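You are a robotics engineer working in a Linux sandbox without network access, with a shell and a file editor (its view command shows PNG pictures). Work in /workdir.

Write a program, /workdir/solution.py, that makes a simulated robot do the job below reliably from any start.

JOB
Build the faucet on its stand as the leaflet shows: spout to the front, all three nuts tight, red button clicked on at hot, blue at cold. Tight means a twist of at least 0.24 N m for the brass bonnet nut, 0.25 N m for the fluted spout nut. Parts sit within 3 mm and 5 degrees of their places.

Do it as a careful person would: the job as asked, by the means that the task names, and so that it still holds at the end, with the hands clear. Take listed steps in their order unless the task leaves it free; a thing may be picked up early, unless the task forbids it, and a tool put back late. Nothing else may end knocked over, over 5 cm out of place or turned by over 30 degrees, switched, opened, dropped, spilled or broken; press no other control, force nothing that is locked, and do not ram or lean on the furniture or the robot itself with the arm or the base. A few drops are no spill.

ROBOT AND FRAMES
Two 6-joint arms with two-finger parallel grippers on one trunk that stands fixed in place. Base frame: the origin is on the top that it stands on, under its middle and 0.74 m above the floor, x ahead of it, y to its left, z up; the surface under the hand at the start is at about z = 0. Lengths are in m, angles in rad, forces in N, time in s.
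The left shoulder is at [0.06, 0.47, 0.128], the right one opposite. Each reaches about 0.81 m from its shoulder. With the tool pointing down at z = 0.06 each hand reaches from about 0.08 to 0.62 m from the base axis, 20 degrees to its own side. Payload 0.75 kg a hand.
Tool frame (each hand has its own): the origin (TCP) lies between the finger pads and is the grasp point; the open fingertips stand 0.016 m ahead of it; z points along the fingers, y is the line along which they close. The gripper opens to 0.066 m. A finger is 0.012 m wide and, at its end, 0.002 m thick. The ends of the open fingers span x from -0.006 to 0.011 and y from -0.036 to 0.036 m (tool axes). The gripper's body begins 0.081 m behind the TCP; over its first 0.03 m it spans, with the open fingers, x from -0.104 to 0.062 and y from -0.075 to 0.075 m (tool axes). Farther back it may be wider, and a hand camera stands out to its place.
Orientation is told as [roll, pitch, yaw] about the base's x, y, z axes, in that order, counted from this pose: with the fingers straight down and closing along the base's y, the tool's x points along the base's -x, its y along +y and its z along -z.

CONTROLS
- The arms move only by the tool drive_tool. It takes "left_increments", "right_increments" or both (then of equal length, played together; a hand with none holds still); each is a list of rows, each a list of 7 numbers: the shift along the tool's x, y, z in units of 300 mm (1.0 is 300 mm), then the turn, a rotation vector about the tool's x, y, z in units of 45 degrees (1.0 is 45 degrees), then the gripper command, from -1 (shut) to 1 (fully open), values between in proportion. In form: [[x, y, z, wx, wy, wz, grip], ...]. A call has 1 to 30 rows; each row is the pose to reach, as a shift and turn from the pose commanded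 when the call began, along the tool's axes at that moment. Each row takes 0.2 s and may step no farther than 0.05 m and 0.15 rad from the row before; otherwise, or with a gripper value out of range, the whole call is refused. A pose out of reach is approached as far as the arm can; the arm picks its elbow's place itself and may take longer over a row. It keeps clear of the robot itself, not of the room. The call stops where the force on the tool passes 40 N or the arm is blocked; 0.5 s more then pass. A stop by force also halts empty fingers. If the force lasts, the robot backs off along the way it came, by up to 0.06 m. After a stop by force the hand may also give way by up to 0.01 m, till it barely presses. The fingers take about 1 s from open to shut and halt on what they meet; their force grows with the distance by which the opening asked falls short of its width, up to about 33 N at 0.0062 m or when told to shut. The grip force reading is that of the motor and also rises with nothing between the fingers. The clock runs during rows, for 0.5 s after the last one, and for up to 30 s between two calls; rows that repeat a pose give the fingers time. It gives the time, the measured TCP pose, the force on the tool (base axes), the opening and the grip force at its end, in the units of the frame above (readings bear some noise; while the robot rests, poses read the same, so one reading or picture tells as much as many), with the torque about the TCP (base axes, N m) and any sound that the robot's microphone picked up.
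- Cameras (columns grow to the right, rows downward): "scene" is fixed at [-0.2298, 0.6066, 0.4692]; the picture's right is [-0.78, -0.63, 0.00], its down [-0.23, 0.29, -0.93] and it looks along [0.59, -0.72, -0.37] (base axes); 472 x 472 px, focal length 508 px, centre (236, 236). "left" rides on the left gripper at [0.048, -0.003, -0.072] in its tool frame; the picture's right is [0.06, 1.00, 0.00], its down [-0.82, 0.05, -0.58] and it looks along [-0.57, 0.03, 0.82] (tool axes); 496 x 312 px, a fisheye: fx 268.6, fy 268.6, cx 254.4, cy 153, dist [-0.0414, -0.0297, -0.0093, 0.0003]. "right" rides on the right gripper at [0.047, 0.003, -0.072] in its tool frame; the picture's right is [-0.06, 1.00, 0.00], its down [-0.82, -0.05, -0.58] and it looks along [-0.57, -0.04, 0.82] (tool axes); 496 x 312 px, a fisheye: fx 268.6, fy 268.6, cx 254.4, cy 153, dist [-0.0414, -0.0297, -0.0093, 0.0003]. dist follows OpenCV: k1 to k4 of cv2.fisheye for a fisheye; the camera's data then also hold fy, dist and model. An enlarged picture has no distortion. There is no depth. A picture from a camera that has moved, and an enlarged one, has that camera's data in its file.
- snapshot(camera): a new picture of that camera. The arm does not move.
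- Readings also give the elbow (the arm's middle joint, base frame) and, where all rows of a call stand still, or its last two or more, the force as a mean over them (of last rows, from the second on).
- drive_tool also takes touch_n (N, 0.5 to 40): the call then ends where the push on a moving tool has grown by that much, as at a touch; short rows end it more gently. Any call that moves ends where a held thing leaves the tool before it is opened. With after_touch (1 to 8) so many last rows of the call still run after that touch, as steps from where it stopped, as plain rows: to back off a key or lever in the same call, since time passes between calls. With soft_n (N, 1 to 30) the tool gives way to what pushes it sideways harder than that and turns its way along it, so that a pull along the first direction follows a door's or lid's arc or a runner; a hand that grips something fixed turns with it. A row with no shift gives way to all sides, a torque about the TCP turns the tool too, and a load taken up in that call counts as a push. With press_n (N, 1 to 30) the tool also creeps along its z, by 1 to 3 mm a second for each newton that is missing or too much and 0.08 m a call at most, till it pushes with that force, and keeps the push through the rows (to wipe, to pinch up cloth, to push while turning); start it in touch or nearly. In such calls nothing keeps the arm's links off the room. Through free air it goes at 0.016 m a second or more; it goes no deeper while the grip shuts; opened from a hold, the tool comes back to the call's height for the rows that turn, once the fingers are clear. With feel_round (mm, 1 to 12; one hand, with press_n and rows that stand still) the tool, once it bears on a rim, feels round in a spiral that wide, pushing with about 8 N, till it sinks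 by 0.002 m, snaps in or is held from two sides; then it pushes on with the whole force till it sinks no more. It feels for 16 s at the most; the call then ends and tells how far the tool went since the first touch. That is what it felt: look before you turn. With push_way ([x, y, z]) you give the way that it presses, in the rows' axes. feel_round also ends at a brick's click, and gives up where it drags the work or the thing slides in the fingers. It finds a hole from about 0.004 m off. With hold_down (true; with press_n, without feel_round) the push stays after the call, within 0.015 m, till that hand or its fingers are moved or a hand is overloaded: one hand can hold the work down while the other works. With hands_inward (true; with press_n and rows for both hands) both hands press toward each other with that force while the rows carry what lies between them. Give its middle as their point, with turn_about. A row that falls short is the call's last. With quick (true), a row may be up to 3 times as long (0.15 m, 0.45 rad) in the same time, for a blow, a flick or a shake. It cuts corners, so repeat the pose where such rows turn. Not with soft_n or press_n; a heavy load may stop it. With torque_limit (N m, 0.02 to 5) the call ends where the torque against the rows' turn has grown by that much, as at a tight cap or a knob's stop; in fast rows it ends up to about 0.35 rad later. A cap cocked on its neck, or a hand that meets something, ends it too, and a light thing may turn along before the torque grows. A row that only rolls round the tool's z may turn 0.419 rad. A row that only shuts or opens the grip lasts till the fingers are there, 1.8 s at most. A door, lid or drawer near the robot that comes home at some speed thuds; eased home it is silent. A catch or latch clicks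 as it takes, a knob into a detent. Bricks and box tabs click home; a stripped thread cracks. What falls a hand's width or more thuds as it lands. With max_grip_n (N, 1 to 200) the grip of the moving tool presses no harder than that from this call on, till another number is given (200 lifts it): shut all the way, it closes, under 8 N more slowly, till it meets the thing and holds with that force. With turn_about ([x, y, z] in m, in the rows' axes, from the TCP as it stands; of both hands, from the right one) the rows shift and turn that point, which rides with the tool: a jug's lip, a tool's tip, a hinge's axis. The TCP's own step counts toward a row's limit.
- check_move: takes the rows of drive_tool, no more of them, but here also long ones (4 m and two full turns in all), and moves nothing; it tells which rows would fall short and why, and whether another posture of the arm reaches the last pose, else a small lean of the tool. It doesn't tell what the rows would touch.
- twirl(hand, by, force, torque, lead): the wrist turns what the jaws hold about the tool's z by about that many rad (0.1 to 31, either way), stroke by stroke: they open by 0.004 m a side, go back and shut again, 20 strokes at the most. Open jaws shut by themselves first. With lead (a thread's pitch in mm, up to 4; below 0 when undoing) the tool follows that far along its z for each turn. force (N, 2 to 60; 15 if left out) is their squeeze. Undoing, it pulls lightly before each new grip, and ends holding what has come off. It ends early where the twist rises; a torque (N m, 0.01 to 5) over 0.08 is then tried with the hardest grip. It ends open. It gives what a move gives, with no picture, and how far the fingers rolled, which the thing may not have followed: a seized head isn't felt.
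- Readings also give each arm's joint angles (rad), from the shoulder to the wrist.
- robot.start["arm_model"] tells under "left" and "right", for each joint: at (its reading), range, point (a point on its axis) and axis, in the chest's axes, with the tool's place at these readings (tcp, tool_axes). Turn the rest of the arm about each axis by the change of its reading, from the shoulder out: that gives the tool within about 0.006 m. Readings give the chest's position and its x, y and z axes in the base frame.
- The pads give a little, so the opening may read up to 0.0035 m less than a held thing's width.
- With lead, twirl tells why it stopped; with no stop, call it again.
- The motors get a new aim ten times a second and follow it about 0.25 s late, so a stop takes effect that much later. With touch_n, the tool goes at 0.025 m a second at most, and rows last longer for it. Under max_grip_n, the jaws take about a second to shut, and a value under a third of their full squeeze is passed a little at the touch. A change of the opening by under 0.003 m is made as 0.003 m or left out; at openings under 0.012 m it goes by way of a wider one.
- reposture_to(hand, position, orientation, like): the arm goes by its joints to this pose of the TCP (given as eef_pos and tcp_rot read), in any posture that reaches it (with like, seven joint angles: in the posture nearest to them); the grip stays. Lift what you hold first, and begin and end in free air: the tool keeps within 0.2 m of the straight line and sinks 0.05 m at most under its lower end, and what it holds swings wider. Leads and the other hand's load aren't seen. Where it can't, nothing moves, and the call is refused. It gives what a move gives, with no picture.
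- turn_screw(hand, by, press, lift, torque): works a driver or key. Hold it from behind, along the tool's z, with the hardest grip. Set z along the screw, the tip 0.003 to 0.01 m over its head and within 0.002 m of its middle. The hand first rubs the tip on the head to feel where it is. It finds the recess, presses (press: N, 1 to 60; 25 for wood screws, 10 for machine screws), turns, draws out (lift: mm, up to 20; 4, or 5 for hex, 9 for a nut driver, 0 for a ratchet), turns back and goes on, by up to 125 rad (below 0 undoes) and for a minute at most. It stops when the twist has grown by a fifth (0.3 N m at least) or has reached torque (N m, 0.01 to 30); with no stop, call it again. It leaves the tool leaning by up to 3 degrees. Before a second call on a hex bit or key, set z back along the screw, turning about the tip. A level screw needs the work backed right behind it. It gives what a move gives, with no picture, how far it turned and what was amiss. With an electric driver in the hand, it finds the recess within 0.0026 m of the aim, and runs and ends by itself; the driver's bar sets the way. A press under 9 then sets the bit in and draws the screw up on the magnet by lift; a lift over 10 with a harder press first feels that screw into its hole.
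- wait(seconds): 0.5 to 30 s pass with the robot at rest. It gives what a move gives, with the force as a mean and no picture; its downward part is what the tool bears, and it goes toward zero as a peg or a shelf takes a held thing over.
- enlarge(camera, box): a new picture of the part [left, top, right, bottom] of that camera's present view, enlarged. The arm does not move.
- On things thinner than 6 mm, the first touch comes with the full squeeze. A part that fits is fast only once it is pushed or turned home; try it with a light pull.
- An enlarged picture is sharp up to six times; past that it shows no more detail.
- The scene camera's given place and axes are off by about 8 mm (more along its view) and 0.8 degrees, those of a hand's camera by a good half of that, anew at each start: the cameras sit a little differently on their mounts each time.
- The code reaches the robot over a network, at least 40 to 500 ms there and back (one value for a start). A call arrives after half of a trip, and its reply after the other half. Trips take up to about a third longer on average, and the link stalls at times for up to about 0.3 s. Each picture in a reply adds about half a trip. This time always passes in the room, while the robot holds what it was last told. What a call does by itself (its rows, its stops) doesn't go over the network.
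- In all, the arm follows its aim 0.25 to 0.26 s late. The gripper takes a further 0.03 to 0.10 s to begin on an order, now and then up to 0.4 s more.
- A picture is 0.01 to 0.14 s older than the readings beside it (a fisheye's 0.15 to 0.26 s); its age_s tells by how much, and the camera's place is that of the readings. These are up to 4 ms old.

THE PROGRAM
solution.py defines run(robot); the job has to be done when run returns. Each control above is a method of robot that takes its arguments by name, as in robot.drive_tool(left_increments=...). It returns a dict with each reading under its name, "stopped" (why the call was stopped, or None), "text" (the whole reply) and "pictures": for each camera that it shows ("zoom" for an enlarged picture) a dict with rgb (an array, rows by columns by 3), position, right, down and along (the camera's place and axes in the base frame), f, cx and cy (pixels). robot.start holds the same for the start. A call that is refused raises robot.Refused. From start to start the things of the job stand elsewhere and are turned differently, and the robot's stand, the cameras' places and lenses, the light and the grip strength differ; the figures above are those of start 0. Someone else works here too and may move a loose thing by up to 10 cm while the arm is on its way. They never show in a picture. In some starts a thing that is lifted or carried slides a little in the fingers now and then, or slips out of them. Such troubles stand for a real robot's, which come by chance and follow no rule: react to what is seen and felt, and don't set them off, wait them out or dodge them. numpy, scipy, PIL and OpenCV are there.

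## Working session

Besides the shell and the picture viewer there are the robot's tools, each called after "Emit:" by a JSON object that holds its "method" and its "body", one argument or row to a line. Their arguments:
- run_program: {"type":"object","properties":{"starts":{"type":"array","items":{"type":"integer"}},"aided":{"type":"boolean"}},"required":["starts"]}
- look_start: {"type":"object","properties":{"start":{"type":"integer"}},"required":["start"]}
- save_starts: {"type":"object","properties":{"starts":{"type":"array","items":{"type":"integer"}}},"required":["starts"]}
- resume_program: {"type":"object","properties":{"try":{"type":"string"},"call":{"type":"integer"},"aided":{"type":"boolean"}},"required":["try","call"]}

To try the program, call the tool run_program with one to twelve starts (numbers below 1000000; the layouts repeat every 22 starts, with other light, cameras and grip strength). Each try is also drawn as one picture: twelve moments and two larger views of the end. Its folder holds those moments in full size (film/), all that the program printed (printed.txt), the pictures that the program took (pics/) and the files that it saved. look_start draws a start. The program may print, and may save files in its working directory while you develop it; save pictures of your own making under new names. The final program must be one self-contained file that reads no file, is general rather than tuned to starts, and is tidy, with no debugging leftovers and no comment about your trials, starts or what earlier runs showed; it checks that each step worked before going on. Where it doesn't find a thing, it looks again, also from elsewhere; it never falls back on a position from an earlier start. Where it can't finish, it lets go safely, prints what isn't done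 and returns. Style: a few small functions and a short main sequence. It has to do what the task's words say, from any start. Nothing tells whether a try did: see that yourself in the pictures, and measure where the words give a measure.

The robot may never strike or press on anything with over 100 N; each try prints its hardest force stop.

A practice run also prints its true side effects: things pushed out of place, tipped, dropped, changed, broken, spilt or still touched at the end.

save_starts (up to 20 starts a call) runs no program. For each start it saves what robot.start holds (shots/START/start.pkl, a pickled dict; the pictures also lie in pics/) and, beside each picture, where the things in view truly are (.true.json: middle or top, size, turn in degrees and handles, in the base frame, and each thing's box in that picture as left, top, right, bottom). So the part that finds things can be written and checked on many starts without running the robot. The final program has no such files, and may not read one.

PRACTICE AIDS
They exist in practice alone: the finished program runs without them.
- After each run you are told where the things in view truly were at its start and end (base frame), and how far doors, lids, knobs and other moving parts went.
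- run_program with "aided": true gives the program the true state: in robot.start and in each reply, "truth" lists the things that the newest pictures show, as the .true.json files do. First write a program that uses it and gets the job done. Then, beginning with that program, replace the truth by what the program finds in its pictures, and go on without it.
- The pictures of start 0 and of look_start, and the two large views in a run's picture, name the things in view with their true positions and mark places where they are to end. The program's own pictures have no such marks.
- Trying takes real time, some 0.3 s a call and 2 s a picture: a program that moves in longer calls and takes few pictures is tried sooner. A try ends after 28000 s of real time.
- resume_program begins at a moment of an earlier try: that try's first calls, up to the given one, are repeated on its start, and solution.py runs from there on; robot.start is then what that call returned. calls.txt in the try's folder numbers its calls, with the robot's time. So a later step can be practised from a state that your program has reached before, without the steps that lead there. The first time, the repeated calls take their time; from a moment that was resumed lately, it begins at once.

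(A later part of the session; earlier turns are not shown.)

```bash
cd /workdir; python3 -c "
import json,glob,collections,pickle
D=collections.defaultdict(list)
for s in list(range(28))+[44,45]:
    T={}
    for c in ['scene','left','right']:
        for t in json.load(open(f'shots/{s}/pics/000_{c}.true.json'))['things']:
            T[(t['name'],tuple(t['centre']))]=t
    px=[k[1] for k in T if k[0]=='chrome deck plate'][0]
    st=pickle.load(open(f'shots/{s}/start.pkl','rb'))
    print(s,px,st['left_eef_pos'],st['right_eef_pos'],st['chest position'],st['arm_model']['left']['point'][1],st['pictures']['left']['f'],st['pictures']['left']['rgb'].shape,st['pictures']['scene']['f'])
    for k,t in T.items():
        c=t['centre']
        D[(t['name'],c[1]>-0.08)].append((s,round(c[0]-px[0]+0.409,3),c[1],c[2],t['yaw'],t['tilt']))
for k in sorted(D):
    cnt=collections.Counter(v[1:] for v in D[k])
    m=cnt.most_common(1)[0]
    print(k,m)
    print('    ',[v for v in D[k] if v[1:]!=m[0]])
"
```

```text
0 (0.409, -0.08, 0.019) [0.3494, 0.0599, 0.2462] [0.3066, -0.1778, 0.2881] [0.0003, 0.0001, 0.1281] [0.06, 0.47, 0.0] 268.6 (312, 496, 3) 507.8
1 (0.409, -0.08, 0.019) [0.2814, 0.0716, 0.2873] [0.3024, -0.1851, 0.2484] [-0.0001, 0.0001, 0.1278] [0.06, 0.47, 0.0] 268.6 (312, 496, 3) 617.7
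2 (0.509, -0.08, 0.019) [0.3425, 0.0922, 0.2477] [0.3201, -0.2698, 0.2729] [-0.0002, -0.0001, 0.1279] [0.06, 0.47, 0.0] 268.6 (312, 496, 3) 459.0
3 (0.409, -0.08, 0.019) [0.2837, 0.0627, 0.2905] [0.3366, -0.308, 0.3034] [-0.0002, -0.0, 0.1281] [0.06, 0.47, 0.0] 268.6 (312, 496, 3) 481.6
4 (0.509, -0.08, 0.019) [0.347, 0.0741, 0.247] [0.3112, -0.1697, 0.277] [-0.0001, -0.0001, 0.128] [0.06, 0.47, 0.0] 268.6 (312, 496, 3) 603.8
5 (0.509, -0.08, 0.019) [0.3389, 0.1049, 0.2471] [0.3844, -0.3086, 0.249] [0.0, 0.0002, 0.1279] [0.06, 0.47, 0.0] 268.6 (312, 496, 3) 648.4
6 (0.409, -0.08, 0.019) [0.3434, 0.0889, 0.2465] [0.2981, -0.1912, 0.2747] [0.0001, -0.0001, 0.1281] [0.06, 0.47, 0.0] 268.6 (312, 496, 3) 493.5
7 (0.509, -0.08, 0.019) [0.3445, 0.0823, 0.2476] [0.3693, -0.2691, 0.2488] [-0.0, 0.0001, 0.128] [0.06, 0.47, 0.0] 268.6 (312, 496, 3) 648.4
8 (0.409, -0.08, 0.019) [0.2789, 0.0818, 0.2938] [0.3279, -0.2607, 0.2491] [0.0002, -0.0002, 0.1279] [0.06, 0.47, 0.0] 268.6 (312, 496, 3) 496.2
9 (0.509, -0.08, 0.019) [0.2848, 0.0571, 0.288] [0.2855, -0.2105, 0.3173] [0.0002, 0.0, 0.128] [0.06, 0.47, 0.0] 268.6 (312, 496, 3) 558.0
10 (0.409, -0.08, 0.019) [0.345, 0.0805, 0.2472] [0.346, -0.2351, 0.2489] [-0.0002, 0.0, 0.1279] [0.06, 0.47, 0.0] 268.6 (312, 496, 3) 648.4
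11 (0.509, -0.08, 0.019) [0.2822, 0.0688, 0.2929] [0.3013, -0.186, 0.2697] [0.0001, 0.0001, 0.128] [0.06, 0.47, 0.0] 268.6 (312, 496, 3) 567.4
12 (0.409, -0.08, 0.019) [0.2877, 0.0422, 0.2831] [0.3876, -0.3328, 0.2766] [-0.0001, -0.0, 0.128] [0.06, 0.47, 0.0] 268.6 (312, 496, 3) 648.4
13 (0.409, -0.08, 0.019) [0.3463, 0.0776, 0.2473] [0.3443, -0.2383, 0.2493] [-0.0, 0.0001, 0.128] [0.06, 0.47, 0.0] 268.6 (312, 496, 3) 611.5
14 (0.509, -0.08, 0.019) [0.3468, 0.0737, 0.2461] [0.3144, -0.1636, 0.2788] [0.0001, 0.0, 0.128] [0.06, 0.47, 0.0] 268.6 (312, 496, 3) 556.1
15 (0.409, -0.08, 0.019) [0.3509, 0.0538, 0.2462] [0.3125, -0.2787, 0.2495] [-0.0, 0.0001, 0.128] [0.06, 0.47, 0.0] 268.6 (312, 496, 3) 564.5
16 (0.509, -0.08, 0.019) [0.3454, 0.0807, 0.2469] [0.2954, -0.1957, 0.313] [0.0001, 0.0, 0.1281] [0.06, 0.47, 0.0] 268.6 (312, 496, 3) 553.7
17 (0.409, -0.08, 0.019) [0.3419, 0.0934, 0.2468] [0.2941, -0.1981, 0.2787] [0.0002, -0.0001, 0.1282] [0.06, 0.47, 0.0] 268.6 (312, 496, 3) 607.6
18 (0.409, -0.08, 0.019) [0.2875, 0.0381, 0.2467] [0.3592, -0.2844, 0.249] [0.0001, 0.0001, 0.1278] [0.06, 0.47, 0.0] 268.6 (312, 496, 3) 620.9
19 (0.409, -0.08, 0.019) [0.2799, 0.0773, 0.2885] [0.2967, -0.1935, 0.28] [-0.0001, -0.0001, 0.1279] [0.06, 0.47, 0.0] 268.6 (312, 496, 3) 555.4
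20 (0.509, -0.08, 0.019) [0.3462, 0.0768, 0.2469] [0.3143, -0.1628, 0.2487] [0.0, 0.0001, 0.128] [0.06, 0.47, 0.0] 268.6 (312, 496, 3) 648.4
21 (0.509, -0.08, 0.019) [0.2818, 0.0702, 0.2802] [0.3282, -0.2588, 0.2494] [-0.0001, -0.0, 0.1279] [0.06, 0.47, 0.0] 268.6 (312, 496, 3) 556.2
22 (0.409, -0.08, 0.019) [0.2886, 0.0337, 0.2466] [0.293, -0.1994, 0.2848] [0.0, 0.0001, 0.1281] [0.06, 0.47, 0.0] 268.6 (312, 496, 3) 613.2
23 (0.409, -0.08, 0.019) [0.2885, 0.0311, 0.2465] [0.2891, -0.2054, 0.2784] [0.0002, -0.0, 0.1281] [0.06, 0.47, 0.0] 268.6 (312, 496, 3) 618.2
24 (0.509, -0.08, 0.019) [0.3446, 0.0848, 0.2473] [0.305, -0.1799, 0.2491] [0.0001, -0.0002, 0.128] [0.06, 0.47, 0.0] 268.6 (312, 496, 3) 399.6
25 (0.409, -0.08, 0.019) [0.3506, 0.0558, 0.2469] [0.2984, -0.1908, 0.275] [0.0001, 0.0, 0.1281] [0.06, 0.47, 0.0] 268.6 (312, 496, 3) 595.5
26 (0.509, -0.08, 0.019) [0.3328, 0.1226, 0.2482] [0.2908, -0.202, 0.2755] [0.0001, 0.0001, 0.128] [0.06, 0.47, 0.0] 268.6 (312, 496, 3) 648.4
27 (0.509, -0.08, 0.019) [0.3448, 0.0833, 0.2469] [0.3011, -0.1861, 0.2494] [-0.0002, -0.0001, 0.128] [0.06, 0.47, 0.0] 268.6 (312, 496, 3) 648.4
44 (0.409, -0.08, 0.019) [0.3508, 0.0549, 0.2462] [0.345, -0.2362, 0.2487] [0.0002, -0.0001, 0.1281] [0.06, 0.47, 0.0] 268.6 (312, 496, 3) 525.0
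45 (0.409, -0.08, 0.019) [0.3492, 0.063, 0.2461] [0.2978, -0.1926, 0.2768] [0.0, -0.0001, 0.1279] [0.06, 0.47, 0.0] 268.6 (312, 496, 3) 648.4
('brass bonnet nut', False) ((0.252, -0.395, 0.023, -90.0, 0), 24)
     [(5, 0.247, -0.411, 0.023, 60.0, 0), (15, 0.235, -0.391, 0.023, 30.0, 0), (19, 0.236, -0.379, 0.023, 15.0, 0), (20, 0.253, -0.378, 0.023, -13.0, 0), (21, 0.241, -0.402, 0.023, -24.0, 0), (27, 0.247, -0.411, 0.023, 60.0, 0)]
('brass bonnet nut', True) ((0.252, 0.235, 0.023, -90.0, 0), 22)
     [(0, 0.252, 0.246, 0.023, -22.0, 0), (2, 0.248, 0.242, 0.023, 44.0, 0), (7, 0.271, 0.221, 0.023, -134.0, 0), (13, 0.234, 0.242, 0.023, 38.0, 0), (18, 0.244, 0.239, 0.023, -39.0, 0), (22, 0.252, 0.246, 0.023, -22.0, 0), (24, 0.248, 0.242, 0.023, 44.0, 0), (44, 0.252, 0.246, 0.023, -22.0, 0)]
('chrome deck plate', False) ((0.409, -0.08, 0.019, -90.0, 0), 30)
     []
('chrome dome', False) ((0.316, -0.288, 0.031, -90.0, 0), 25)
     [(5, 0.311, -0.298, 0.031, 34.0, 0), (7, 0.334, -0.295, 0.031, -87.0, 0), (15, 0.328, -0.275, 0.031, -72.0, 0), (21, 0.328, -0.297, 0.031, -125.0, 0), (27, 0.311, -0.298, 0.031, 34.0, 0)]
('chrome dome', True) ((0.316, 0.128, 0.031, -90.0, 0), 27)
     [(5, 0.306, 0.139, 0.031, 38.0, 0), (19, 0.301, 0.144, 0.031, -14.0, 0), (27, 0.306, 0.139, 0.031, 38.0, 0)]
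('cross handle', False) ((0.329, -0.378, 0.022, -90.0, 0), 17)
     [(2, 0.335, -0.404, 0.022, 153.0, 0), (6, 0.347, -0.41, 0.022, -90.0, 0), (7, 0.355, -0.395, 0.022, 127.0, 0), (8, 0.36, -0.419, 0.022, 83.0, 0), (9, 0.344, -0.387, 0.022, -170.0, 0), (10, 0.358, -0.392, 0.022, -67.0, 0), (11, 0.368, -0.409, 0.022, 107.0, 0), (12, 0.362, -0.401, 0.022, -113.0, 0), (16, 0.36, -0.399, 0.022, 74.0, 0), (18, 0.329, -0.395, 0.022, -130.0, 0), (19, 0.308, -0.406, 0.022, 97.0, 0), (21, 0.335, -0.417, 0.022, 93.0, 0), (24, 0.335, -0.404, 0.022, 153.0, 0)]
('cross handle', True) ((0.329, 0.218, 0.022, -90.0, 0), 12)
     [(1, 0.185, 0.241, 0.012, 115.0, 12), (2, 0.177, 0.137, 0.01, 45.0, 0), (3, 0.174, 0.233, 0.011, -105.0, 8), (4, 0.319, 0.291, 0.012, -7.0, 13), (7, 0.328, 0.307, 0.01, 134.0, 0), (10, 0.186, 0.198, 0.012, 100.0, 12), (11, 0.321, 0.285, 0.012, 178.0, 13), (13, 0.189, 0.169, 0.012, 94.0, 13), (14, 0.317, 0.306, 0.01, 106.0, 0), (15, 0.188, 0.171, 0.012, 1.0, 13), (17, 0.171, 0.206, 0.01, -68.0, 0), (18, 0.15, 0.133, 0.01, 147.0, 0), (21, 0.328, 0.257, 0.022, 53.0, 0), (23, 0.185, 0.241, 0.012, 115.0, 12), (24, 0.177, 0.137, 0.01, 45.0, 0), (25, 0.174, 0.233, 0.011, -105.0, 8), (26, 0.319, 0.291, 0.012, -7.0, 13), (45, 0.185, 0.241, 0.012, 115.0, 12)]
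('fiber gasket', False) ((0.246, -0.332, 0.022, -90.0, 0), 30)
     []
('fiber gasket', True) ((0.246, 0.172, 0.022, -90.0, 0), 30)
     []
('red index button', True) ((0.382, 0.185, 0.019, -90.0, 0), 25)
     [(1, 0.389, 0.179, 0.019, 138.0, 0), (6, 0.391, 0.202, 0.019, 41.0, 0), (15, 0.367, 0.17, 0.019, -162.0, 0), (23, 0.389, 0.179, 0.019, 138.0, 0), (45, 0.389, 0.179, 0.019, 138.0, 0)]
('spout seal ring', False) ((0.44, -0.325, 0.022, -90.0, 0), 30)
     [(0, 0.44, -0.395, 0.022, -90.0, 0), (1, 0.44, -0.395, 0.022, -90.0, 0), (2, 0.44, -0.395, 0.022, -90.0, 0), (3, 0.44, -0.395, 0.022, -90.0, 0), (4, 0.44, -0.395, 0.022, -90.0, 0), (5, 0.44, -0.395, 0.022, -90.0, 0), (6, 0.44, -0.395, 0.022, -90.0, 0), (7, 0.44, -0.395, 0.022, -90.0, 0), (8, 0.44, -0.395, 0.022, -90.0, 0), (9, 0.44, -0.395, 0.022, -90.0, 0), (10, 0.44, -0.395, 0.022, -90.0, 0), (11, 0.44, -0.395, 0.022, -90.0, 0), (12, 0.44, -0.395, 0.022, -90.0, 0), (13, 0.44, -0.395, 0.022, -90.0, 0), (14, 0.44, -0.395, 0.022, -90.0, 0), (15, 0.44, -0.395, 0.022, -90.0, 0), (16, 0.44, -0.395, 0.022, -90.0, 0), (17, 0.44, -0.395, 0.022, -90.0, 0), (18, 0.44, -0.395, 0.022, -90.0, 0), (19, 0.44, -0.395, 0.022, -90.0, 0), (20, 0.44, -0.395, 0.022, -90.0, 0), (21, 0.44, -0.395, 0.022, -90.0, 0), (22, 0.44, -0.395, 0.022, -90.0, 0), (23, 0.44, -0.395, 0.022, -90.0, 0), (24, 0.44, -0.395, 0.022, -90.0, 0), (25, 0.44, -0.395, 0.022, -90.0, 0), (26, 0.44, -0.395, 0.022, -90.0, 0), (27, 0.44, -0.395, 0.022, -90.0, 0), (44, 0.44, -0.395, 0.022, -90.0, 0), (45, 0.44, -0.395, 0.022, -90.0, 0)]
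('spray diverter', False) ((0.384, -0.33, 0.03, -90.0, 0), 8)
     [(1, 0.382, -0.391, 0.03, 60.0, 0), (2, 0.481, -0.4, 0.018, 70.0, 0), (3, 0.386, -0.437, 0.018, -50.0, 0), (4, 0.363, -0.319, 0.03, -89.0, 0), (5, 0.477, -0.443, 0.018, 10.0, 0), (7, 0.482, -0.397, 0.018, 16.0, 0), (8, 0.332, -0.344, 0.03, -135.0, 0), (10, 0.483, -0.423, 0.018, -177.0, 0), (11, 0.328, -0.343, 0.03, -82.0, 0), (12, 0.472, -0.443, 0.018, 170.0, 0), (13, 0.423, -0.356, 0.018, -124.0, 90), (14, 0.373, -0.445, 0.018, 13.0, 0), (15, 0.483, -0.42, 0.018, -102.0, 0), (18, 0.416, -0.442, 0.018, 42.0, 0), (20, 0.399, -0.352, 0.03, -34.0, 0), (21, 0.394, -0.381, 0.03, -161.0, 0), (23, 0.382, -0.391, 0.03, 60.0, 0), (24, 0.481, -0.4, 0.018, 70.0, 0), (25, 0.386, -0.437, 0.018, -50.0, 0), (26, 0.363, -0.319, 0.03, -89.0, 0), (27, 0.477, -0.443, 0.018, 10.0, 0), (45, 0.382, -0.391, 0.03, 60.0, 0)]
('swing spout', True) ((0.439, 0.169, 0.045, -180.0, 3), 30)
     []
('valve cartridge', False) ((0.246, -0.275, 0.047, -90.0, 0), 29)
     [(7, 0.273, -0.277, 0.047, -64.0, 0)]
('valve cartridge', True) ((0.246, 0.115, 0.047, -90.0, 0), 29)
     [(7, 0.384, 0.09, 0.047, -51.0, 0)]
```

```bash
cd /workdir; cat > base.py <<'EOF'
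import numpy as np, cv2, time
from scipy.spatial.transform import Rotation as Rot

R0 = np.diag([-1.0, 1.0, -1.0])
def rpy(r=0, p=0, y=0):
    return Rot.from_euler('xyz', [r, p, y]).as_matrix() @ R0

class Arm:
    def __init__(self, robot, side):
        self.robot, self.side = robot, side
        self.rd = robot.start
        self.p = np.array(self.rd[side + '_eef_pos'])
        self.R = rpy(*self.rd[side + '_tcp_rot'])
        self.g = 1.0
    def meas(self):
        return np.array(self.rd[self.side + '_eef_pos']), rpy(*self.rd[self.side + '_tcp_rot'])
    def move(self, p=None, R=None, g=None, step=0.03, astep=0.12, hold=0, **kw):
        p = self.p if p is None else np.array(p, float)
        R = self.R if R is None else R
        g = self.g if g is None else g
        d = self.R.T @ (p - self.p)
        w = Rot.from_matrix(self.R.T @ R).as_rotvec()
        n = max(1, int(np.ceil(max(np.linalg.norm(d) / step, np.linalg.norm(w) / astep))))
        rows = [[*(d * k / n / 0.3), *(w * k / n / (np.pi / 4)), g] for k in range(1, n + 1)]
        rows += [rows[-1]] * hold
        self.rd = self.robot.drive_tool(**{self.side + '_increments': [[float(v) for v in r] for r in rows]}, **kw)
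        self.p, self.R, self.g = p, R, g
        return self.rd
EOF
cat base.py > solution.py; cat >> solution.py <<'EOF'

def run(robot):
    L, Rr = Arm(robot, 'left'), Arm(robot, 'right')
    print([m for m in dir(robot) if not m.startswith('_')])
    r = L.move([0.25, 0.25, 0.30], rpy())
    print(r['text']); print(r.keys(), r['pictures'].keys())
    r = Rr.move([0.33, -0.08, 0.25], rpy(0, -0.5, 0))
    print(r['text'])
    r = robot.snapshot(camera='right')
    print(r['text']); print({k: v for k, v in r['pictures']['right'].items() if k != 'rgb'})
    for x in (120, 200, 280):
        for y in (40, 120, 200):
            r = robot.enlarge(camera='right', box=[x, y, x + 100, y + 100])
    print(r['text']); print({k: (v if k != 'rgb' else v.shape) for k, v in r['pictures']['zoom'].items()})
    r = robot.snapshot(camera='scene')
EOF
```

```text
(no output)
```

Emit:
{"method": "run_program", "body": {
  "starts": [0],
  "aided": true
}}

```text
start 0: the program ran to its end; ended at 6 s after 13 calls; force stops 0; side effects: none; picture: runs/003_start0/film.png
truly, at the start (base frame, m): chrome deck plate middle [0.409, -0.08, 0.019], turned -90.0 degrees; valve cartridge middle [0.246, 0.115, 0.047], turned -90.0 degrees; fiber gasket middle [0.246, 0.172, 0.022], turned -90.0 degrees; chrome dome middle [0.316, 0.128, 0.031], turned -90.0 degrees; cross handle middle [0.329, 0.218, 0.022], turned -90.0 degrees; spout seal ring middle [0.44, -0.325, 0.022], turned -90.0 degrees; valve cartridge middle [0.246, -0.275, 0.047], turned -90.0 degrees; fiber gasket middle [0.246, -0.332, 0.022], turned -90.0 degrees; chrome dome middle [0.316, -0.288, 0.031], turned -90.0 degrees; cross handle middle [0.329, -0.378, 0.022], turned -90.0 degrees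; spout seal ring middle [0.44, -0.395, 0.022], turned -90.0 degrees; swing spout middle [0.439, 0.169, 0.045], turned -180.0 degrees; spray diverter middle [0.384, -0.33, 0.03], turned -90.0 degrees; brass bonnet nut middle [0.252, 0.246, 0.023], turned -22.0 degrees; red index button middle [0.382, 0.185, 0.019], turned -90.0 degrees; brass bonnet nut middle [0.252, -0.395, 0.023], turned -90.0 degrees
truly, at the end (base frame, m): chrome deck plate middle [0.409, -0.08, 0.019], turned -90.0 degrees; valve cartridge middle [0.246, 0.115, 0.047], turned -90.0 degrees; fiber gasket middle [0.246, 0.172, 0.022], turned -90.0 degrees; chrome dome middle [0.316, 0.128, 0.031], turned -90.0 degrees; cross handle middle [0.329, 0.218, 0.022], turned -90.0 degrees; spout seal ring middle [0.44, -0.325, 0.022], turned -90.0 degrees; valve cartridge middle [0.246, -0.275, 0.047], turned -90.0 degrees; fiber gasket middle [0.246, -0.332, 0.022], turned -90.0 degrees; chrome dome middle [0.316, -0.288, 0.031], turned -90.0 degrees; cross handle middle [0.329, -0.378, 0.022], turned -90.0 degrees; spout seal ring middle [0.44, -0.395, 0.022], turned -90.0 degrees; swing spout middle [0.439, 0.169, 0.045], turned -180.0 degrees; spray diverter middle [0.384, -0.33, 0.03], turned -90.0 degrees; brass bonnet nut middle [0.252, 0.246, 0.023], turned -22.0 degrees; red index button middle [0.382, 0.185, 0.019], turned -90.0 degrees; brass bonnet nut middle [0.252, -0.395, 0.023], turned -90.0 degrees
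t_force: [5.2, -7.4, 4.9]
left_moment: [-0.23, -0.21, 0.04]
left_width: 0.066
left_grasp_force: 0.1
left_joint angles: [0.859, -0.197, 0.0, 1.55, 0.0, 1.784, 0.855]
left_elbow: [0.0601, 0.4699, 0.434]
right_eef_pos: [0.3068, -0.1777, 0.2883]
right_tcp_rot: [-0.01, 0.005, 0.002]
right_wrist_force: [-2.6, -4.0, -3.6]
right_moment: [0.2, -0.05, 0.01]
right_width: 0.066
right_grasp_force: 0.1
right_joint angles: [0.871, 0.112, 0.0, 1.229, -0.002, 1.813, 0.869]
right_elbow: [0.1201, -0.3992, 0.419]
left joints allow a turn about the tool's z of: [3.84, -2.094]
chest position: [0.0003, 0.0001, 0.1281]
chest axes: [[1.0, 0.0, 0.0], [0.0, 1.0, 0.0], [0.0, 0.0, 1.0]]
dict_keys(['stopped', 'text', 'time', 'left_eef_pos', 'left_tcp_rot', 'left_wrist_force', 'left_moment', 'left_width', 'left_grasp_force', 'left_joint angles', 'left_elbow', 'right_eef_pos', 'right_tcp_rot', 'right_wrist_force', 'right_moment', 'right_width', 'right_grasp_force', 'right_joint angles', 'right_elbow', "left joints allow a turn about the tool's z of", 'chest position', 'chest axes', 'truth', 'pictures']) dict_keys([])
time: 3.8
left_eef_pos: [0.2513, 0.2489, 0.2987]
left_tcp_rot: [-0.003, -0.003, -0.004]
left_wrist_force: [5.6, -6.4, 4.8]
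left_moment: [-0.21, -0.19, 0.01]
left_width: 0.066
left_grasp_force: 0.2
left_joint angles: [0.857, -0.201, 0.0, 1.555, 0.0, 1.784, 0.853]
left_elbow: [0.0591, 0.4711, 0.434]
right_eef_pos: [0.3289, -0.0811, 0.2574]
right_tcp_rot: [0.014, -0.497, -0.009]
right_wrist_force: [0.7, 1.6, 4.8]
right_moment: [-0.14, 0.16, -0.06]
right_width: 0.066
right_grasp_force: 0.1
right_joint angles: [1.148, 0.227, 0.0, 1.257, -0.449, 1.445, 1.162]
right_elbow: [0.111, -0.3561, 0.4072]
right joints allow a turn about the tool's z of: [1.745, -4.189]
chest position: [0.0003, 0.0001, 0.1281]
chest axes: [[1.0, 0.0, 0.0], [0.0, 1.0, 0.0], [0.0, 0.0, 1.0]]
taken
{'position': array([ 0.2526, -0.079 ,  0.2972]), 'right': array([0.0542, 0.9978, 0.0398]), 'down': array([ 0.4416, -0.0596,  0.8953]), 'along': array([ 0.8956, -0.0309, -0.4438]), 'f': 268.6, 'cx': 254.4, 'cy': 153.0, 'fy': 268.6, 'dist': array([-0.0414, -0.0297, -0.0093,  0.0003]), 'model': 'fisheye', 'age_s': 0.203}
3.53 times; it has an f, cx and cy of its own
{'position': array([ 0.2526, -0.0789,  0.2967]), 'right': array([0.0538, 0.9979, 0.0386]), 'down': array([ 0.4406, -0.0583,  0.8958]), 'along': array([ 0.8962, -0.0311, -0.4427]), 'f': 947.4, 'cx': -81.9, 'cy': -168.5, 'age_s': 0.179, 'rgb': (496, 496, 3)}
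```

```bash
cd /workdir; ls -R runs/003_start0 | head -80; cat runs/003_start0/calls.txt; head -c 1500 runs/003_start0/printed.txt
```

```text
runs/003_start0:
calls.txt
film
film.png
pics
printed.txt
solution.py

runs/003_start0/film:
00_0s.png
01_0s.png
02_5s.png
03_5s.png
04_5s.png
05_5s.png
06_6s.png
07_6s.png
08_6s.png
09_6s.png
10_6s.png
11_6s.png

runs/003_start0/pics:
000_left.json
000_left.png
000_right.json
000_right.png
000_scene.json
000_scene.png
003_right.json
003_right.png
004_zoom.json
004_zoom.png
005_zoom.json
005_zoom.png
006_zoom.json
006_zoom.png
007_zoom.json
007_zoom.png
008_zoom.json
008_zoom.png
009_zoom.json
009_zoom.png
010_zoom.json
010_zoom.png
012_zoom.json
012_zoom.png
013_zoom.json
013_zoom.png
014_scene.json
014_scene.png
1 2.2 s drive_tool
2 3.8 s drive_tool
3 3.9 s snapshot
4 4.1 s enlarge
5 4.2 s enlarge
6 4.4 s enlarge
7 4.6 s enlarge
8 4.8 s enlarge
9 4.9 s enlarge
10 5.1 s enlarge
11 5.3 s enlarge
12 5.4 s enlarge
13 5.6 s snapshot
['Refused', 'start']
time: 2.2
left_eef_pos: [0.2516, 0.248, 0.2992]
left_tcp_rot: [-0.005, -0.003, -0.004]
left_wrist_force: [5.2, -7.4, 4.9]
left_moment: [-0.23, -0.21, 0.04]
left_width: 0.066
left_grasp_force: 0.1
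left_joint angles: [0.859, -0.197, 0.0, 1.55, 0.0, 1.784, 0.855]
left_elbow: [0.0601, 0.4699, 0.434]
right_eef_pos: [0.3068, -0.1777, 0.2883]
right_tcp_rot: [-0.01, 0.005, 0.002]
right_wrist_force: [-2.6, -4.0, -3.6]
right_moment: [0.2, -0.05, 0.01]
right_width: 0.066
right_grasp_force: 0.1
right_joint angles: [0.871, 0.112, 0.0, 1.229, -0.002, 1.813, 0.869]
right_elbow: [0.1201, -0.3992, 0.419]
left joints allow a turn about the tool's z of: [3.84, -2.094]
chest position: [0.0003, 0.0001, 0.1281]
chest axes: [[1.0, 0.0, 0.0], [0.0, 1.0, 0.0], [0.0, 0.0, 1.0]]
dict_keys(['stopped', 'text', 'time', 'left_eef_pos', 'left_tcp_rot', 'left_wrist_force', 'left_moment', 'left_width', 'left_grasp_force', 'left_joint angles', 'left_elbow', 'right_eef_pos', 'right_tcp_rot', 'right_wrist_force', 'right_moment', 'right_width', 'right_grasp_force', 'right_joint angles', 'right_elbow', "left joints allow a turn about the tool's z of", 'chest position', 'chest axes', 'truth', 'pictures']) dict_keys([])
time: 3.8
left_eef_pos: [0.2513, 0.2489, 0.2987]
left_tcp_rot: [-0.003, -0.003, -0.004]
left_wrist_force: [5.6, -6.4, 4.8]
left_moment: [-0.21, -0.19, 0.01]
left_width: 0.066
left_grasp_force: 0.2
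left_joint angles: [0.857, -0.201, 0.0, 1.555, 0.0, 1.784, 0.853]
left_elbow: [0.05
```

View /workdir/runs/003_start0/film.png

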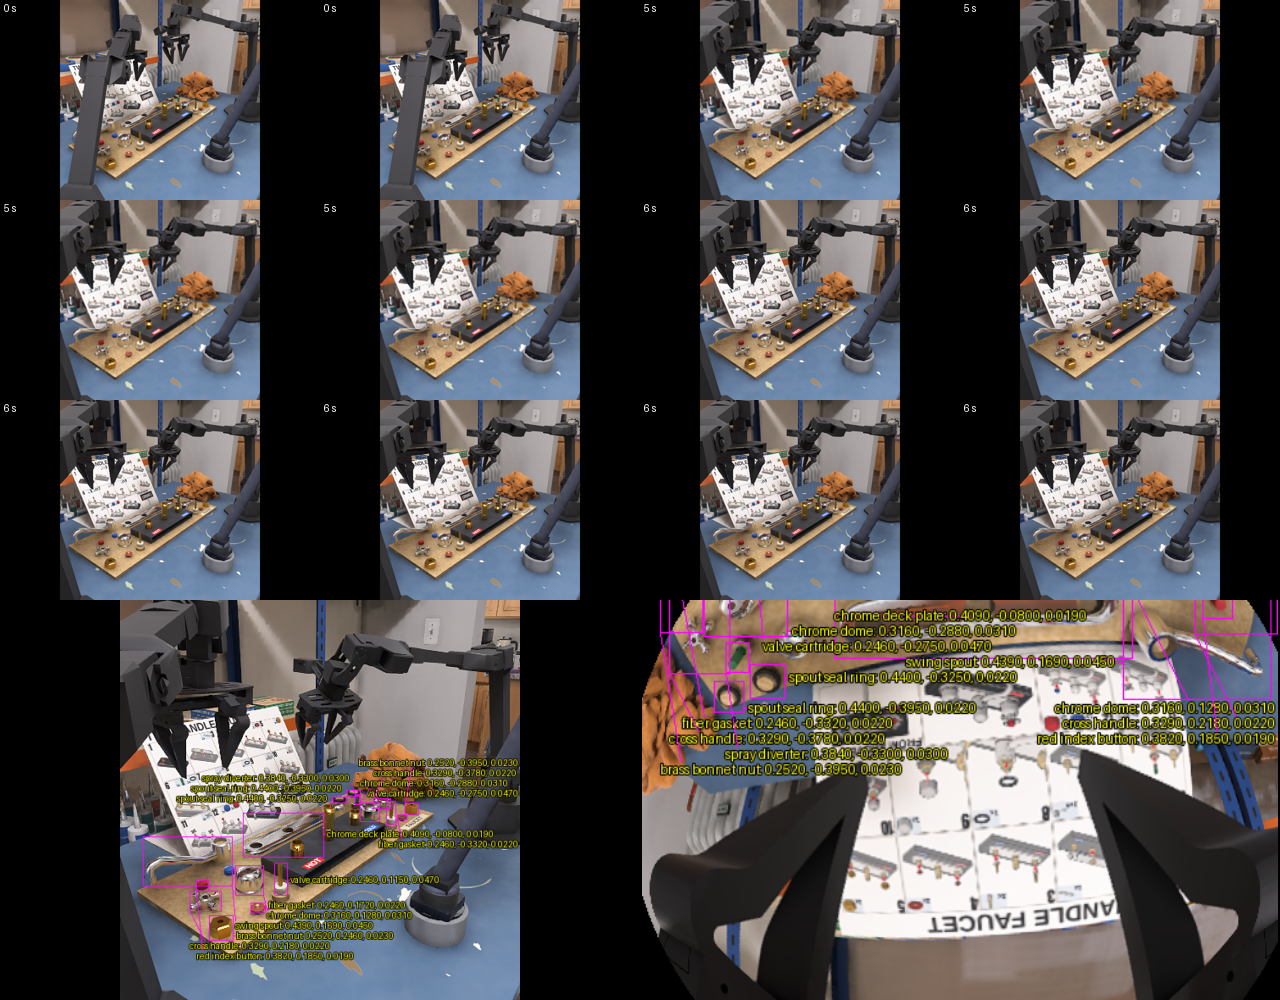

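```bash
cd /workdir; cat > mont.py <<'EOF'
import sys
from PIL import Image, ImageDraw
def mont(files, out, cols=3, rot=False, scale=1.0, label=True):
    ims=[Image.open(f).convert('RGB') for f in files]
    if rot: ims=[m.rotate(180) for m in ims]
    if scale!=1: ims=[m.resize((int(m.width*scale),int(m.height*scale)),Image.LANCZOS) for m in ims]
    w=max(m.width for m in ims); h=max(m.height for m in ims)
    rows=(len(ims)+cols-1)//cols
    W=Image.new('RGB',(w*cols,h*rows))
    for i,m in enumerate(ims):
        if label: ImageDraw.Draw(m).text((3,3),files[i].split('/')[-1],fill=(255,255,0))
        W.paste(m,(w*(i%cols),h*(i//cols)))
    W.save(out)
if __name__=='__main__':
    import argparse
    a=argparse.ArgumentParser(); a.add_argument('f',nargs='+'); a.add_argument('-o',default='v/a.png'); a.add_argument('-c',type=int,default=3); a.add_argument('-r',action='store_true'); a.add_argument('-s',type=float,default=1.0)
    a=a.parse_args(); mont(a.f,a.o,a.c,a.r,a.s)
EOF
P=runs/003_start0/pics; python3 mont.py -r $P/013_zoom.png $P/009_zoom.png $P/006_zoom.png $P/012_zoom.png $P/008_zoom.png $P/005_zoom.png $P/010_zoom.png $P/007_zoom.png $P/004_zoom.png
```

```text
(no output)
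```

View /workdir/v/a.png

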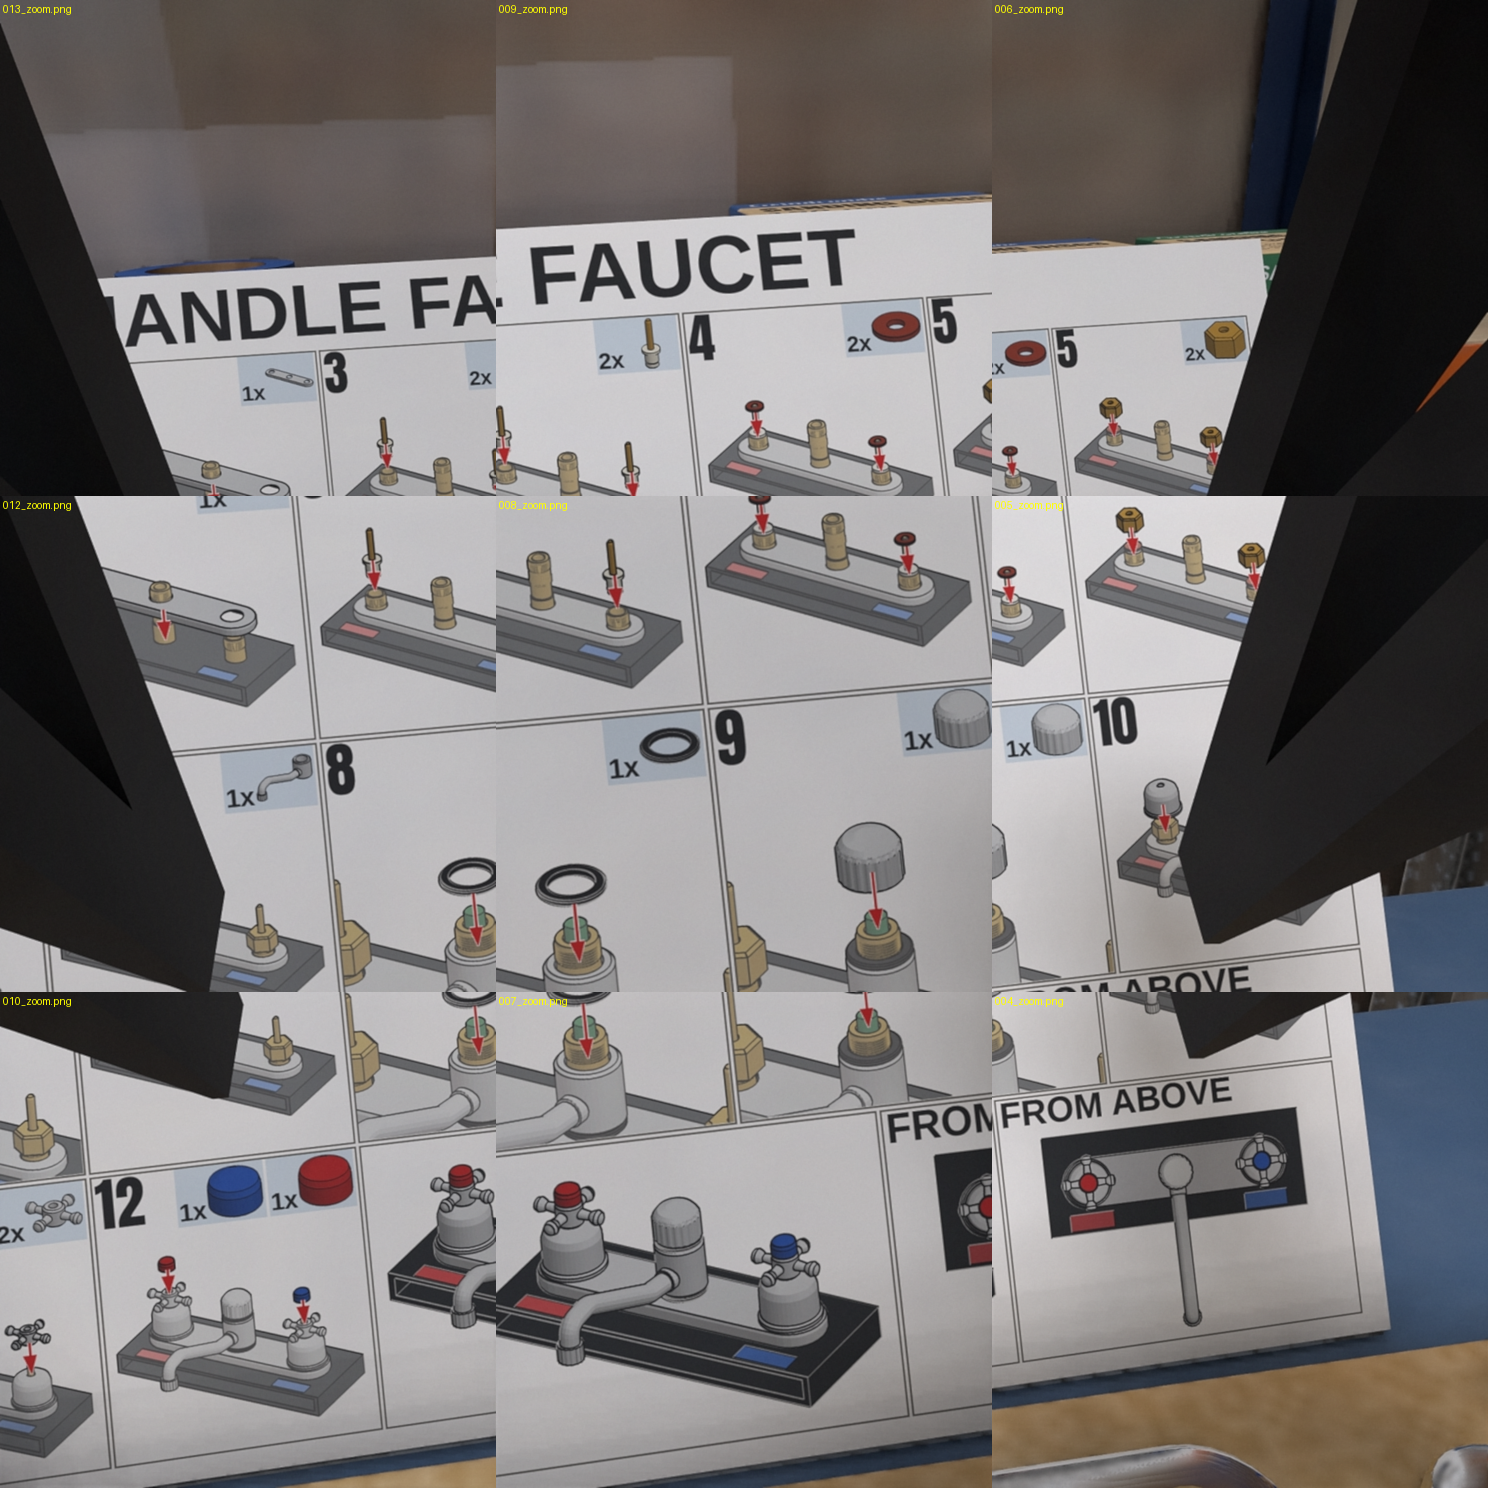

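```bash
cd /workdir; cat base.py > solution.py; cat >> solution.py <<'EOF'

def proj(c, P):
    d = np.array(P) - c['position']
    z = d @ c['along']
    return c['cx'] + c['f'] * (d @ c['right']) / z, c['cy'] + c['f'] * (d @ c['down']) / z, z

def run(robot):
    L, Rr = Arm(robot, 'left'), Arm(robot, 'right')
    c = robot.start['pictures']['scene']
    r = L.move([0.25, 0.45, 0.40], rpy())
    r = Rr.move([0.25, -0.45, 0.40], rpy())
    robot.snapshot(camera='scene')
    def look(P, size):
        u, v, z = proj(c, P)
        h = size * c['f'] / z / 2
        try:
            r = robot.enlarge(camera='scene', box=[u - h, v - h, u + h, v + h])
            print(P, r['text'], [t['name'] for t in r['truth']])
        except robot.Refused as e:
            print(P, e)
    for P in ([0.55, 0.01, 0.17], [0.55, -0.17, 0.17], [0.5, 0.01, 0.06], [0.5, -0.17, 0.06]):
        look(P, 0.22)
    for P in ([0.26, 0.2, 0.03], [0.27, 0.11, 0.03], [0.40, 0.12, 0.03], [0.43, 0.22, 0.03], [0.32, 0.02, 0.06], [0.32, -0.08, 0.08], [0.32, -0.18, 0.06], [0.37, -0.27, 0.03], [0.42, -0.36, 0.03], [0.26, -0.33, 0.03], [0.33, -0.36, 0.03], [0.41, -0.08, 0.03]):
        look(P, 0.13)
EOF
```

```text
(no output)
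```

Emit:
{"method": "run_program", "body": {
  "starts": [1,8],
  "aided": true
}}

```text
start 1: the program ran to its end; ended at 12 s after 19 calls; force stops 0; side effects: none; picture: runs/004_start1/film.png
truly, at the start (base frame, m): chrome deck plate middle [0.409, -0.08, 0.019], turned -90.0 degrees; valve cartridge middle [0.246, 0.115, 0.047], turned -90.0 degrees; fiber gasket middle [0.246, 0.172, 0.022], turned -90.0 degrees; chrome dome middle [0.316, 0.128, 0.031], turned -90.0 degrees; cross handle middle [0.185, 0.241, 0.012], turned 115.0 degrees; spout seal ring middle [0.44, -0.325, 0.022], turned -90.0 degrees; valve cartridge middle [0.246, -0.275, 0.047], turned -90.0 degrees; fiber gasket middle [0.246, -0.332, 0.022], turned -90.0 degrees; chrome dome middle [0.316, -0.288, 0.031], turned -90.0 degrees; cross handle middle [0.329, -0.378, 0.022], turned -90.0 degrees; spout seal ring middle [0.44, -0.395, 0.022], turned -90.0 degrees; swing spout middle [0.439, 0.169, 0.045], turned -180.0 degrees; spray diverter middle [0.382, -0.391, 0.03], turned 60.0 degrees; brass bonnet nut middle [0.252, 0.235, 0.023], turned -90.0 degrees; red index button middle [0.389, 0.179, 0.019], turned 138.0 degrees; brass bonnet nut middle [0.252, -0.395, 0.023], turned -90.0 degrees
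truly, at the end (base frame, m): chrome deck plate middle [0.409, -0.08, 0.019], turned -90.0 degrees; valve cartridge middle [0.246, 0.115, 0.047], turned -90.0 degrees; fiber gasket middle [0.246, 0.172, 0.022], turned -90.0 degrees; chrome dome middle [0.316, 0.128, 0.031], turned -90.0 degrees; cross handle middle [0.185, 0.241, 0.012], turned 115.0 degrees; spout seal ring middle [0.44, -0.325, 0.022], turned -90.0 degrees; valve cartridge middle [0.246, -0.275, 0.047], turned -90.0 degrees; fiber gasket middle [0.246, -0.332, 0.022], turned -90.0 degrees; chrome dome middle [0.316, -0.288, 0.031], turned -90.0 degrees; cross handle middle [0.329, -0.378, 0.022], turned -90.0 degrees; spout seal ring middle [0.44, -0.395, 0.022], turned -90.0 degrees; swing spout middle [0.439, 0.169, 0.045], turned -180.0 degrees; spray diverter middle [0.382, -0.391, 0.03], turned 60.0 degrees; brass bonnet nut middle [0.252, 0.235, 0.023], turned -90.0 degrees; red index button middle [0.389, 0.179, 0.019], turned 138.0 degrees; brass bonnet nut middle [0.252, -0.395, 0.023], turned -90.0 degrees
', 'red index button', 'brass bonnet nut']
[0.32, -0.08, 0.08] 6.07 times; it has an f, cx and cy of its own ['chrome deck plate', 'valve cartridge', 'fiber gasket', 'chrome dome', 'cross handle', 'spout seal ring', 'valve cartridge', 'fiber gasket', 'chrome dome', 'cross handle', 'spout seal ring', 'swing spout', 'spray diverter', 'brass bonnet nut', 'red index button', 'brass bonnet nut']
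[0.32, -0.18, 0.06] 6.47 times; it has an f, cx and cy of its own ['chrome deck plate', 'valve cartridge', 'fiber gasket', 'chrome dome', 'cross handle', 'spout seal ring', 'valve cartridge', 'fiber gasket', 'chrome dome', 'cross handle', 'spout seal ring', 'swing spout', 'spray diverter', 'brass bonnet nut', 'red index button', 'brass bonnet nut']
[0.37, -0.27, 0.03] 7.06 times; it has an f, cx and cy of its own ['chrome deck plate', 'valve cartridge', 'fiber gasket', 'chrome dome', 'cross handle', 'spout seal ring', 'valve cartridge', 'fiber gasket', 'chrome dome', 'cross handle', 'spout seal ring', 'swing spout', 'spray diverter', 'brass bonnet nut', 'red index button', 'brass bonnet nut']
[0.42, -0.36, 0.03] 7.59 times; it has an f, cx and cy of its own ['chrome deck plate', 'valve cartridge', 'fiber gasket', 'chrome dome', 'cross handle', 'spout seal ring', 'valve cartridge', 'fiber gasket', 'chrome dome', 'cross handle', 'spout seal ring', 'swing spout', 'spray diverter', 'brass bonnet nut', 'red index button', 'brass bonnet nut']
[0.26, -0.33, 0.03] 6.78 times; it has an f, cx and cy of its own ['chrome deck plate', 'valve cartridge', 'fiber gasket', 'chrome dome', 'cross handle', 'spout seal ring', 'valve cartridge', 'fiber gasket', 'chrome dome', 'cross handle', 'spout seal ring', 'swing spout', 'spray diverter', 'brass bonnet nut', 'red index button', 'brass bonnet nut']
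[0.33, -0.36, 0.03] 7.20 times; it has an f, cx and cy of its own ['chrome deck plate', 'valve cartridge', 'fiber gasket', 'chrome dome', 'cross handle', 'spout seal ring', 'valve cartridge', 'fiber gasket', 'chrome dome', 'cross handle', 'spout seal ring', 'swing spout', 'spray diverter', 'brass bonnet nut', 'red index button', 'brass bonnet nut']
[0.41, -0.08, 0.03] 6.56 times; it has an f, cx and cy of its own ['chrome deck plate', 'valve cartridge', 'fiber gasket', 'chrome dome', 'cross handle', 'spout seal ring', 'valve cartridge', 'fiber gasket', 'chrome dome', 'cross handle', 'spout seal ring', 'swing spout', 'spray diverter', 'brass bonnet nut', 'red index button', 'brass bonnet nut']

start 8: the program ran to its end; ended at 12 s after 19 calls; force stops 0; side effects: none; picture: runs/004_start8/film.png
truly, at the start (base frame, m): chrome deck plate middle [0.409, -0.08, 0.019], turned -90.0 degrees; valve cartridge middle [0.246, 0.115, 0.047], turned -90.0 degrees; fiber gasket middle [0.246, 0.172, 0.022], turned -90.0 degrees; chrome dome middle [0.316, 0.128, 0.031], turned -90.0 degrees; cross handle middle [0.329, 0.218, 0.022], turned -90.0 degrees; spout seal ring middle [0.44, -0.325, 0.022], turned -90.0 degrees; valve cartridge middle [0.246, -0.275, 0.047], turned -90.0 degrees; fiber gasket middle [0.246, -0.332, 0.022], turned -90.0 degrees; chrome dome middle [0.316, -0.288, 0.031], turned -90.0 degrees; cross handle middle [0.36, -0.419, 0.022], turned 83.0 degrees; spout seal ring middle [0.44, -0.395, 0.022], turned -90.0 degrees; swing spout middle [0.439, 0.169, 0.045], turned -180.0 degrees; spray diverter middle [0.332, -0.344, 0.03], turned -135.0 degrees; brass bonnet nut middle [0.252, 0.235, 0.023], turned -90.0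 degrees; red index button middle [0.382, 0.185, 0.019], turned -90.0 degrees; brass bonnet nut middle [0.252, -0.395, 0.023], turned -90.0 degrees
truly, at the end (base frame, m): chrome deck plate middle [0.409, -0.08, 0.019], turned -90.0 degrees; valve cartridge middle [0.246, 0.115, 0.047], turned -90.0 degrees; fiber gasket middle [0.246, 0.172, 0.022], turned -90.0 degrees; chrome dome middle [0.316, 0.128, 0.031], turned -90.0 degrees; cross handle middle [0.329, 0.218, 0.022], turned -90.0 degrees; spout seal ring middle [0.44, -0.325, 0.022], turned -90.0 degrees; valve cartridge middle [0.246, -0.275, 0.047], turned -90.0 degrees; fiber gasket middle [0.246, -0.332, 0.022], turned -90.0 degrees; chrome dome middle [0.316, -0.288, 0.031], turned -90.0 degrees; cross handle middle [0.36, -0.419, 0.022], turned 83.0 degrees; spout seal ring middle [0.44, -0.395, 0.022], turned -90.0 degrees; swing spout middle [0.439, 0.169, 0.045], turned -180.0 degrees; spray diverter middle [0.332, -0.344, 0.03], turned -135.0 degrees; brass bonnet nut middle [0.252, 0.235, 0.023], turned -90.0 degrees; red index button middle [0.382, 0.185, 0.019], turned -90.0 degrees; brass bonnet nut middle [0.252, -0.395, 0.023], turned -90.0 degrees
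', 'red index button', 'brass bonnet nut']
[0.32, -0.08, 0.08] 7.33 times; it has an f, cx and cy of its own ['chrome deck plate', 'valve cartridge', 'fiber gasket', 'chrome dome', 'cross handle', 'spout seal ring', 'valve cartridge', 'fiber gasket', 'chrome dome', 'cross handle', 'spout seal ring', 'swing spout', 'spray diverter', 'brass bonnet nut', 'red index button', 'brass bonnet nut']
[0.32, -0.18, 0.06] 7.37 times; it has an f, cx and cy of its own ['chrome deck plate', 'valve cartridge', 'fiber gasket', 'chrome dome', 'cross handle', 'spout seal ring', 'valve cartridge', 'fiber gasket', 'chrome dome', 'cross handle', 'spout seal ring', 'swing spout', 'spray diverter', 'brass bonnet nut', 'red index button', 'brass bonnet nut']
[0.37, -0.27, 0.03] 7.61 times; it has an f, cx and cy of its own ['chrome deck plate', 'valve cartridge', 'fiber gasket', 'chrome dome', 'cross handle', 'spout seal ring', 'valve cartridge', 'fiber gasket', 'chrome dome', 'cross handle', 'spout seal ring', 'swing spout', 'spray diverter', 'brass bonnet nut', 'red index button', 'brass bonnet nut']
[0.42, -0.36, 0.03] 7.65 times; it has an f, cx and cy of its own ['chrome deck plate', 'valve cartridge', 'fiber gasket', 'chrome dome', 'cross handle', 'spout seal ring', 'valve cartridge', 'fiber gasket', 'chrome dome', 'cross handle', 'spout seal ring', 'swing spout', 'spray diverter', 'brass bonnet nut', 'red index button', 'brass bonnet nut']
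[0.26, -0.33, 0.03] 7.28 times; it has an f, cx and cy of its own ['chrome deck plate', 'valve cartridge', 'fiber gasket', 'chrome dome', 'cross handle', 'spout seal ring', 'valve cartridge', 'fiber gasket', 'chrome dome', 'cross handle', 'spout seal ring', 'swing spout', 'spray diverter', 'brass bonnet nut', 'red index button', 'brass bonnet nut']
[0.33, -0.36, 0.03] 7.42 times; it has an f, cx and cy of its own ['chrome deck plate', 'valve cartridge', 'fiber gasket', 'chrome dome', 'cross handle', 'spout seal ring', 'valve cartridge', 'fiber gasket', 'chrome dome', 'cross handle', 'spout seal ring', 'swing spout', 'spray diverter', 'brass bonnet nut', 'red index button', 'brass bonnet nut']
[0.41, -0.08, 0.03] 7.89 times; it has an f, cx and cy of its own ['chrome deck plate', 'valve cartridge', 'fiber gasket', 'chrome dome', 'cross handle', 'spout seal ring', 'valve cartridge', 'fiber gasket', 'chrome dome', 'cross handle', 'spout seal ring', 'swing spout', 'spray diverter', 'brass bonnet nut', 'red index button', 'brass bonnet nut']
```

```bash
cd /workdir; P=runs/004_start8/pics; F=($P/*zoom.png); python3 mont.py -c 2 -s 1.5 ${F[@]:0:4} -o v/a.png;  P=runs/004_start1/pics; F=($P/*zoom.png); python3 mont.py -c 4 ${F[@]:4:12} -o v/b.png
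```

```text
(no output)
```

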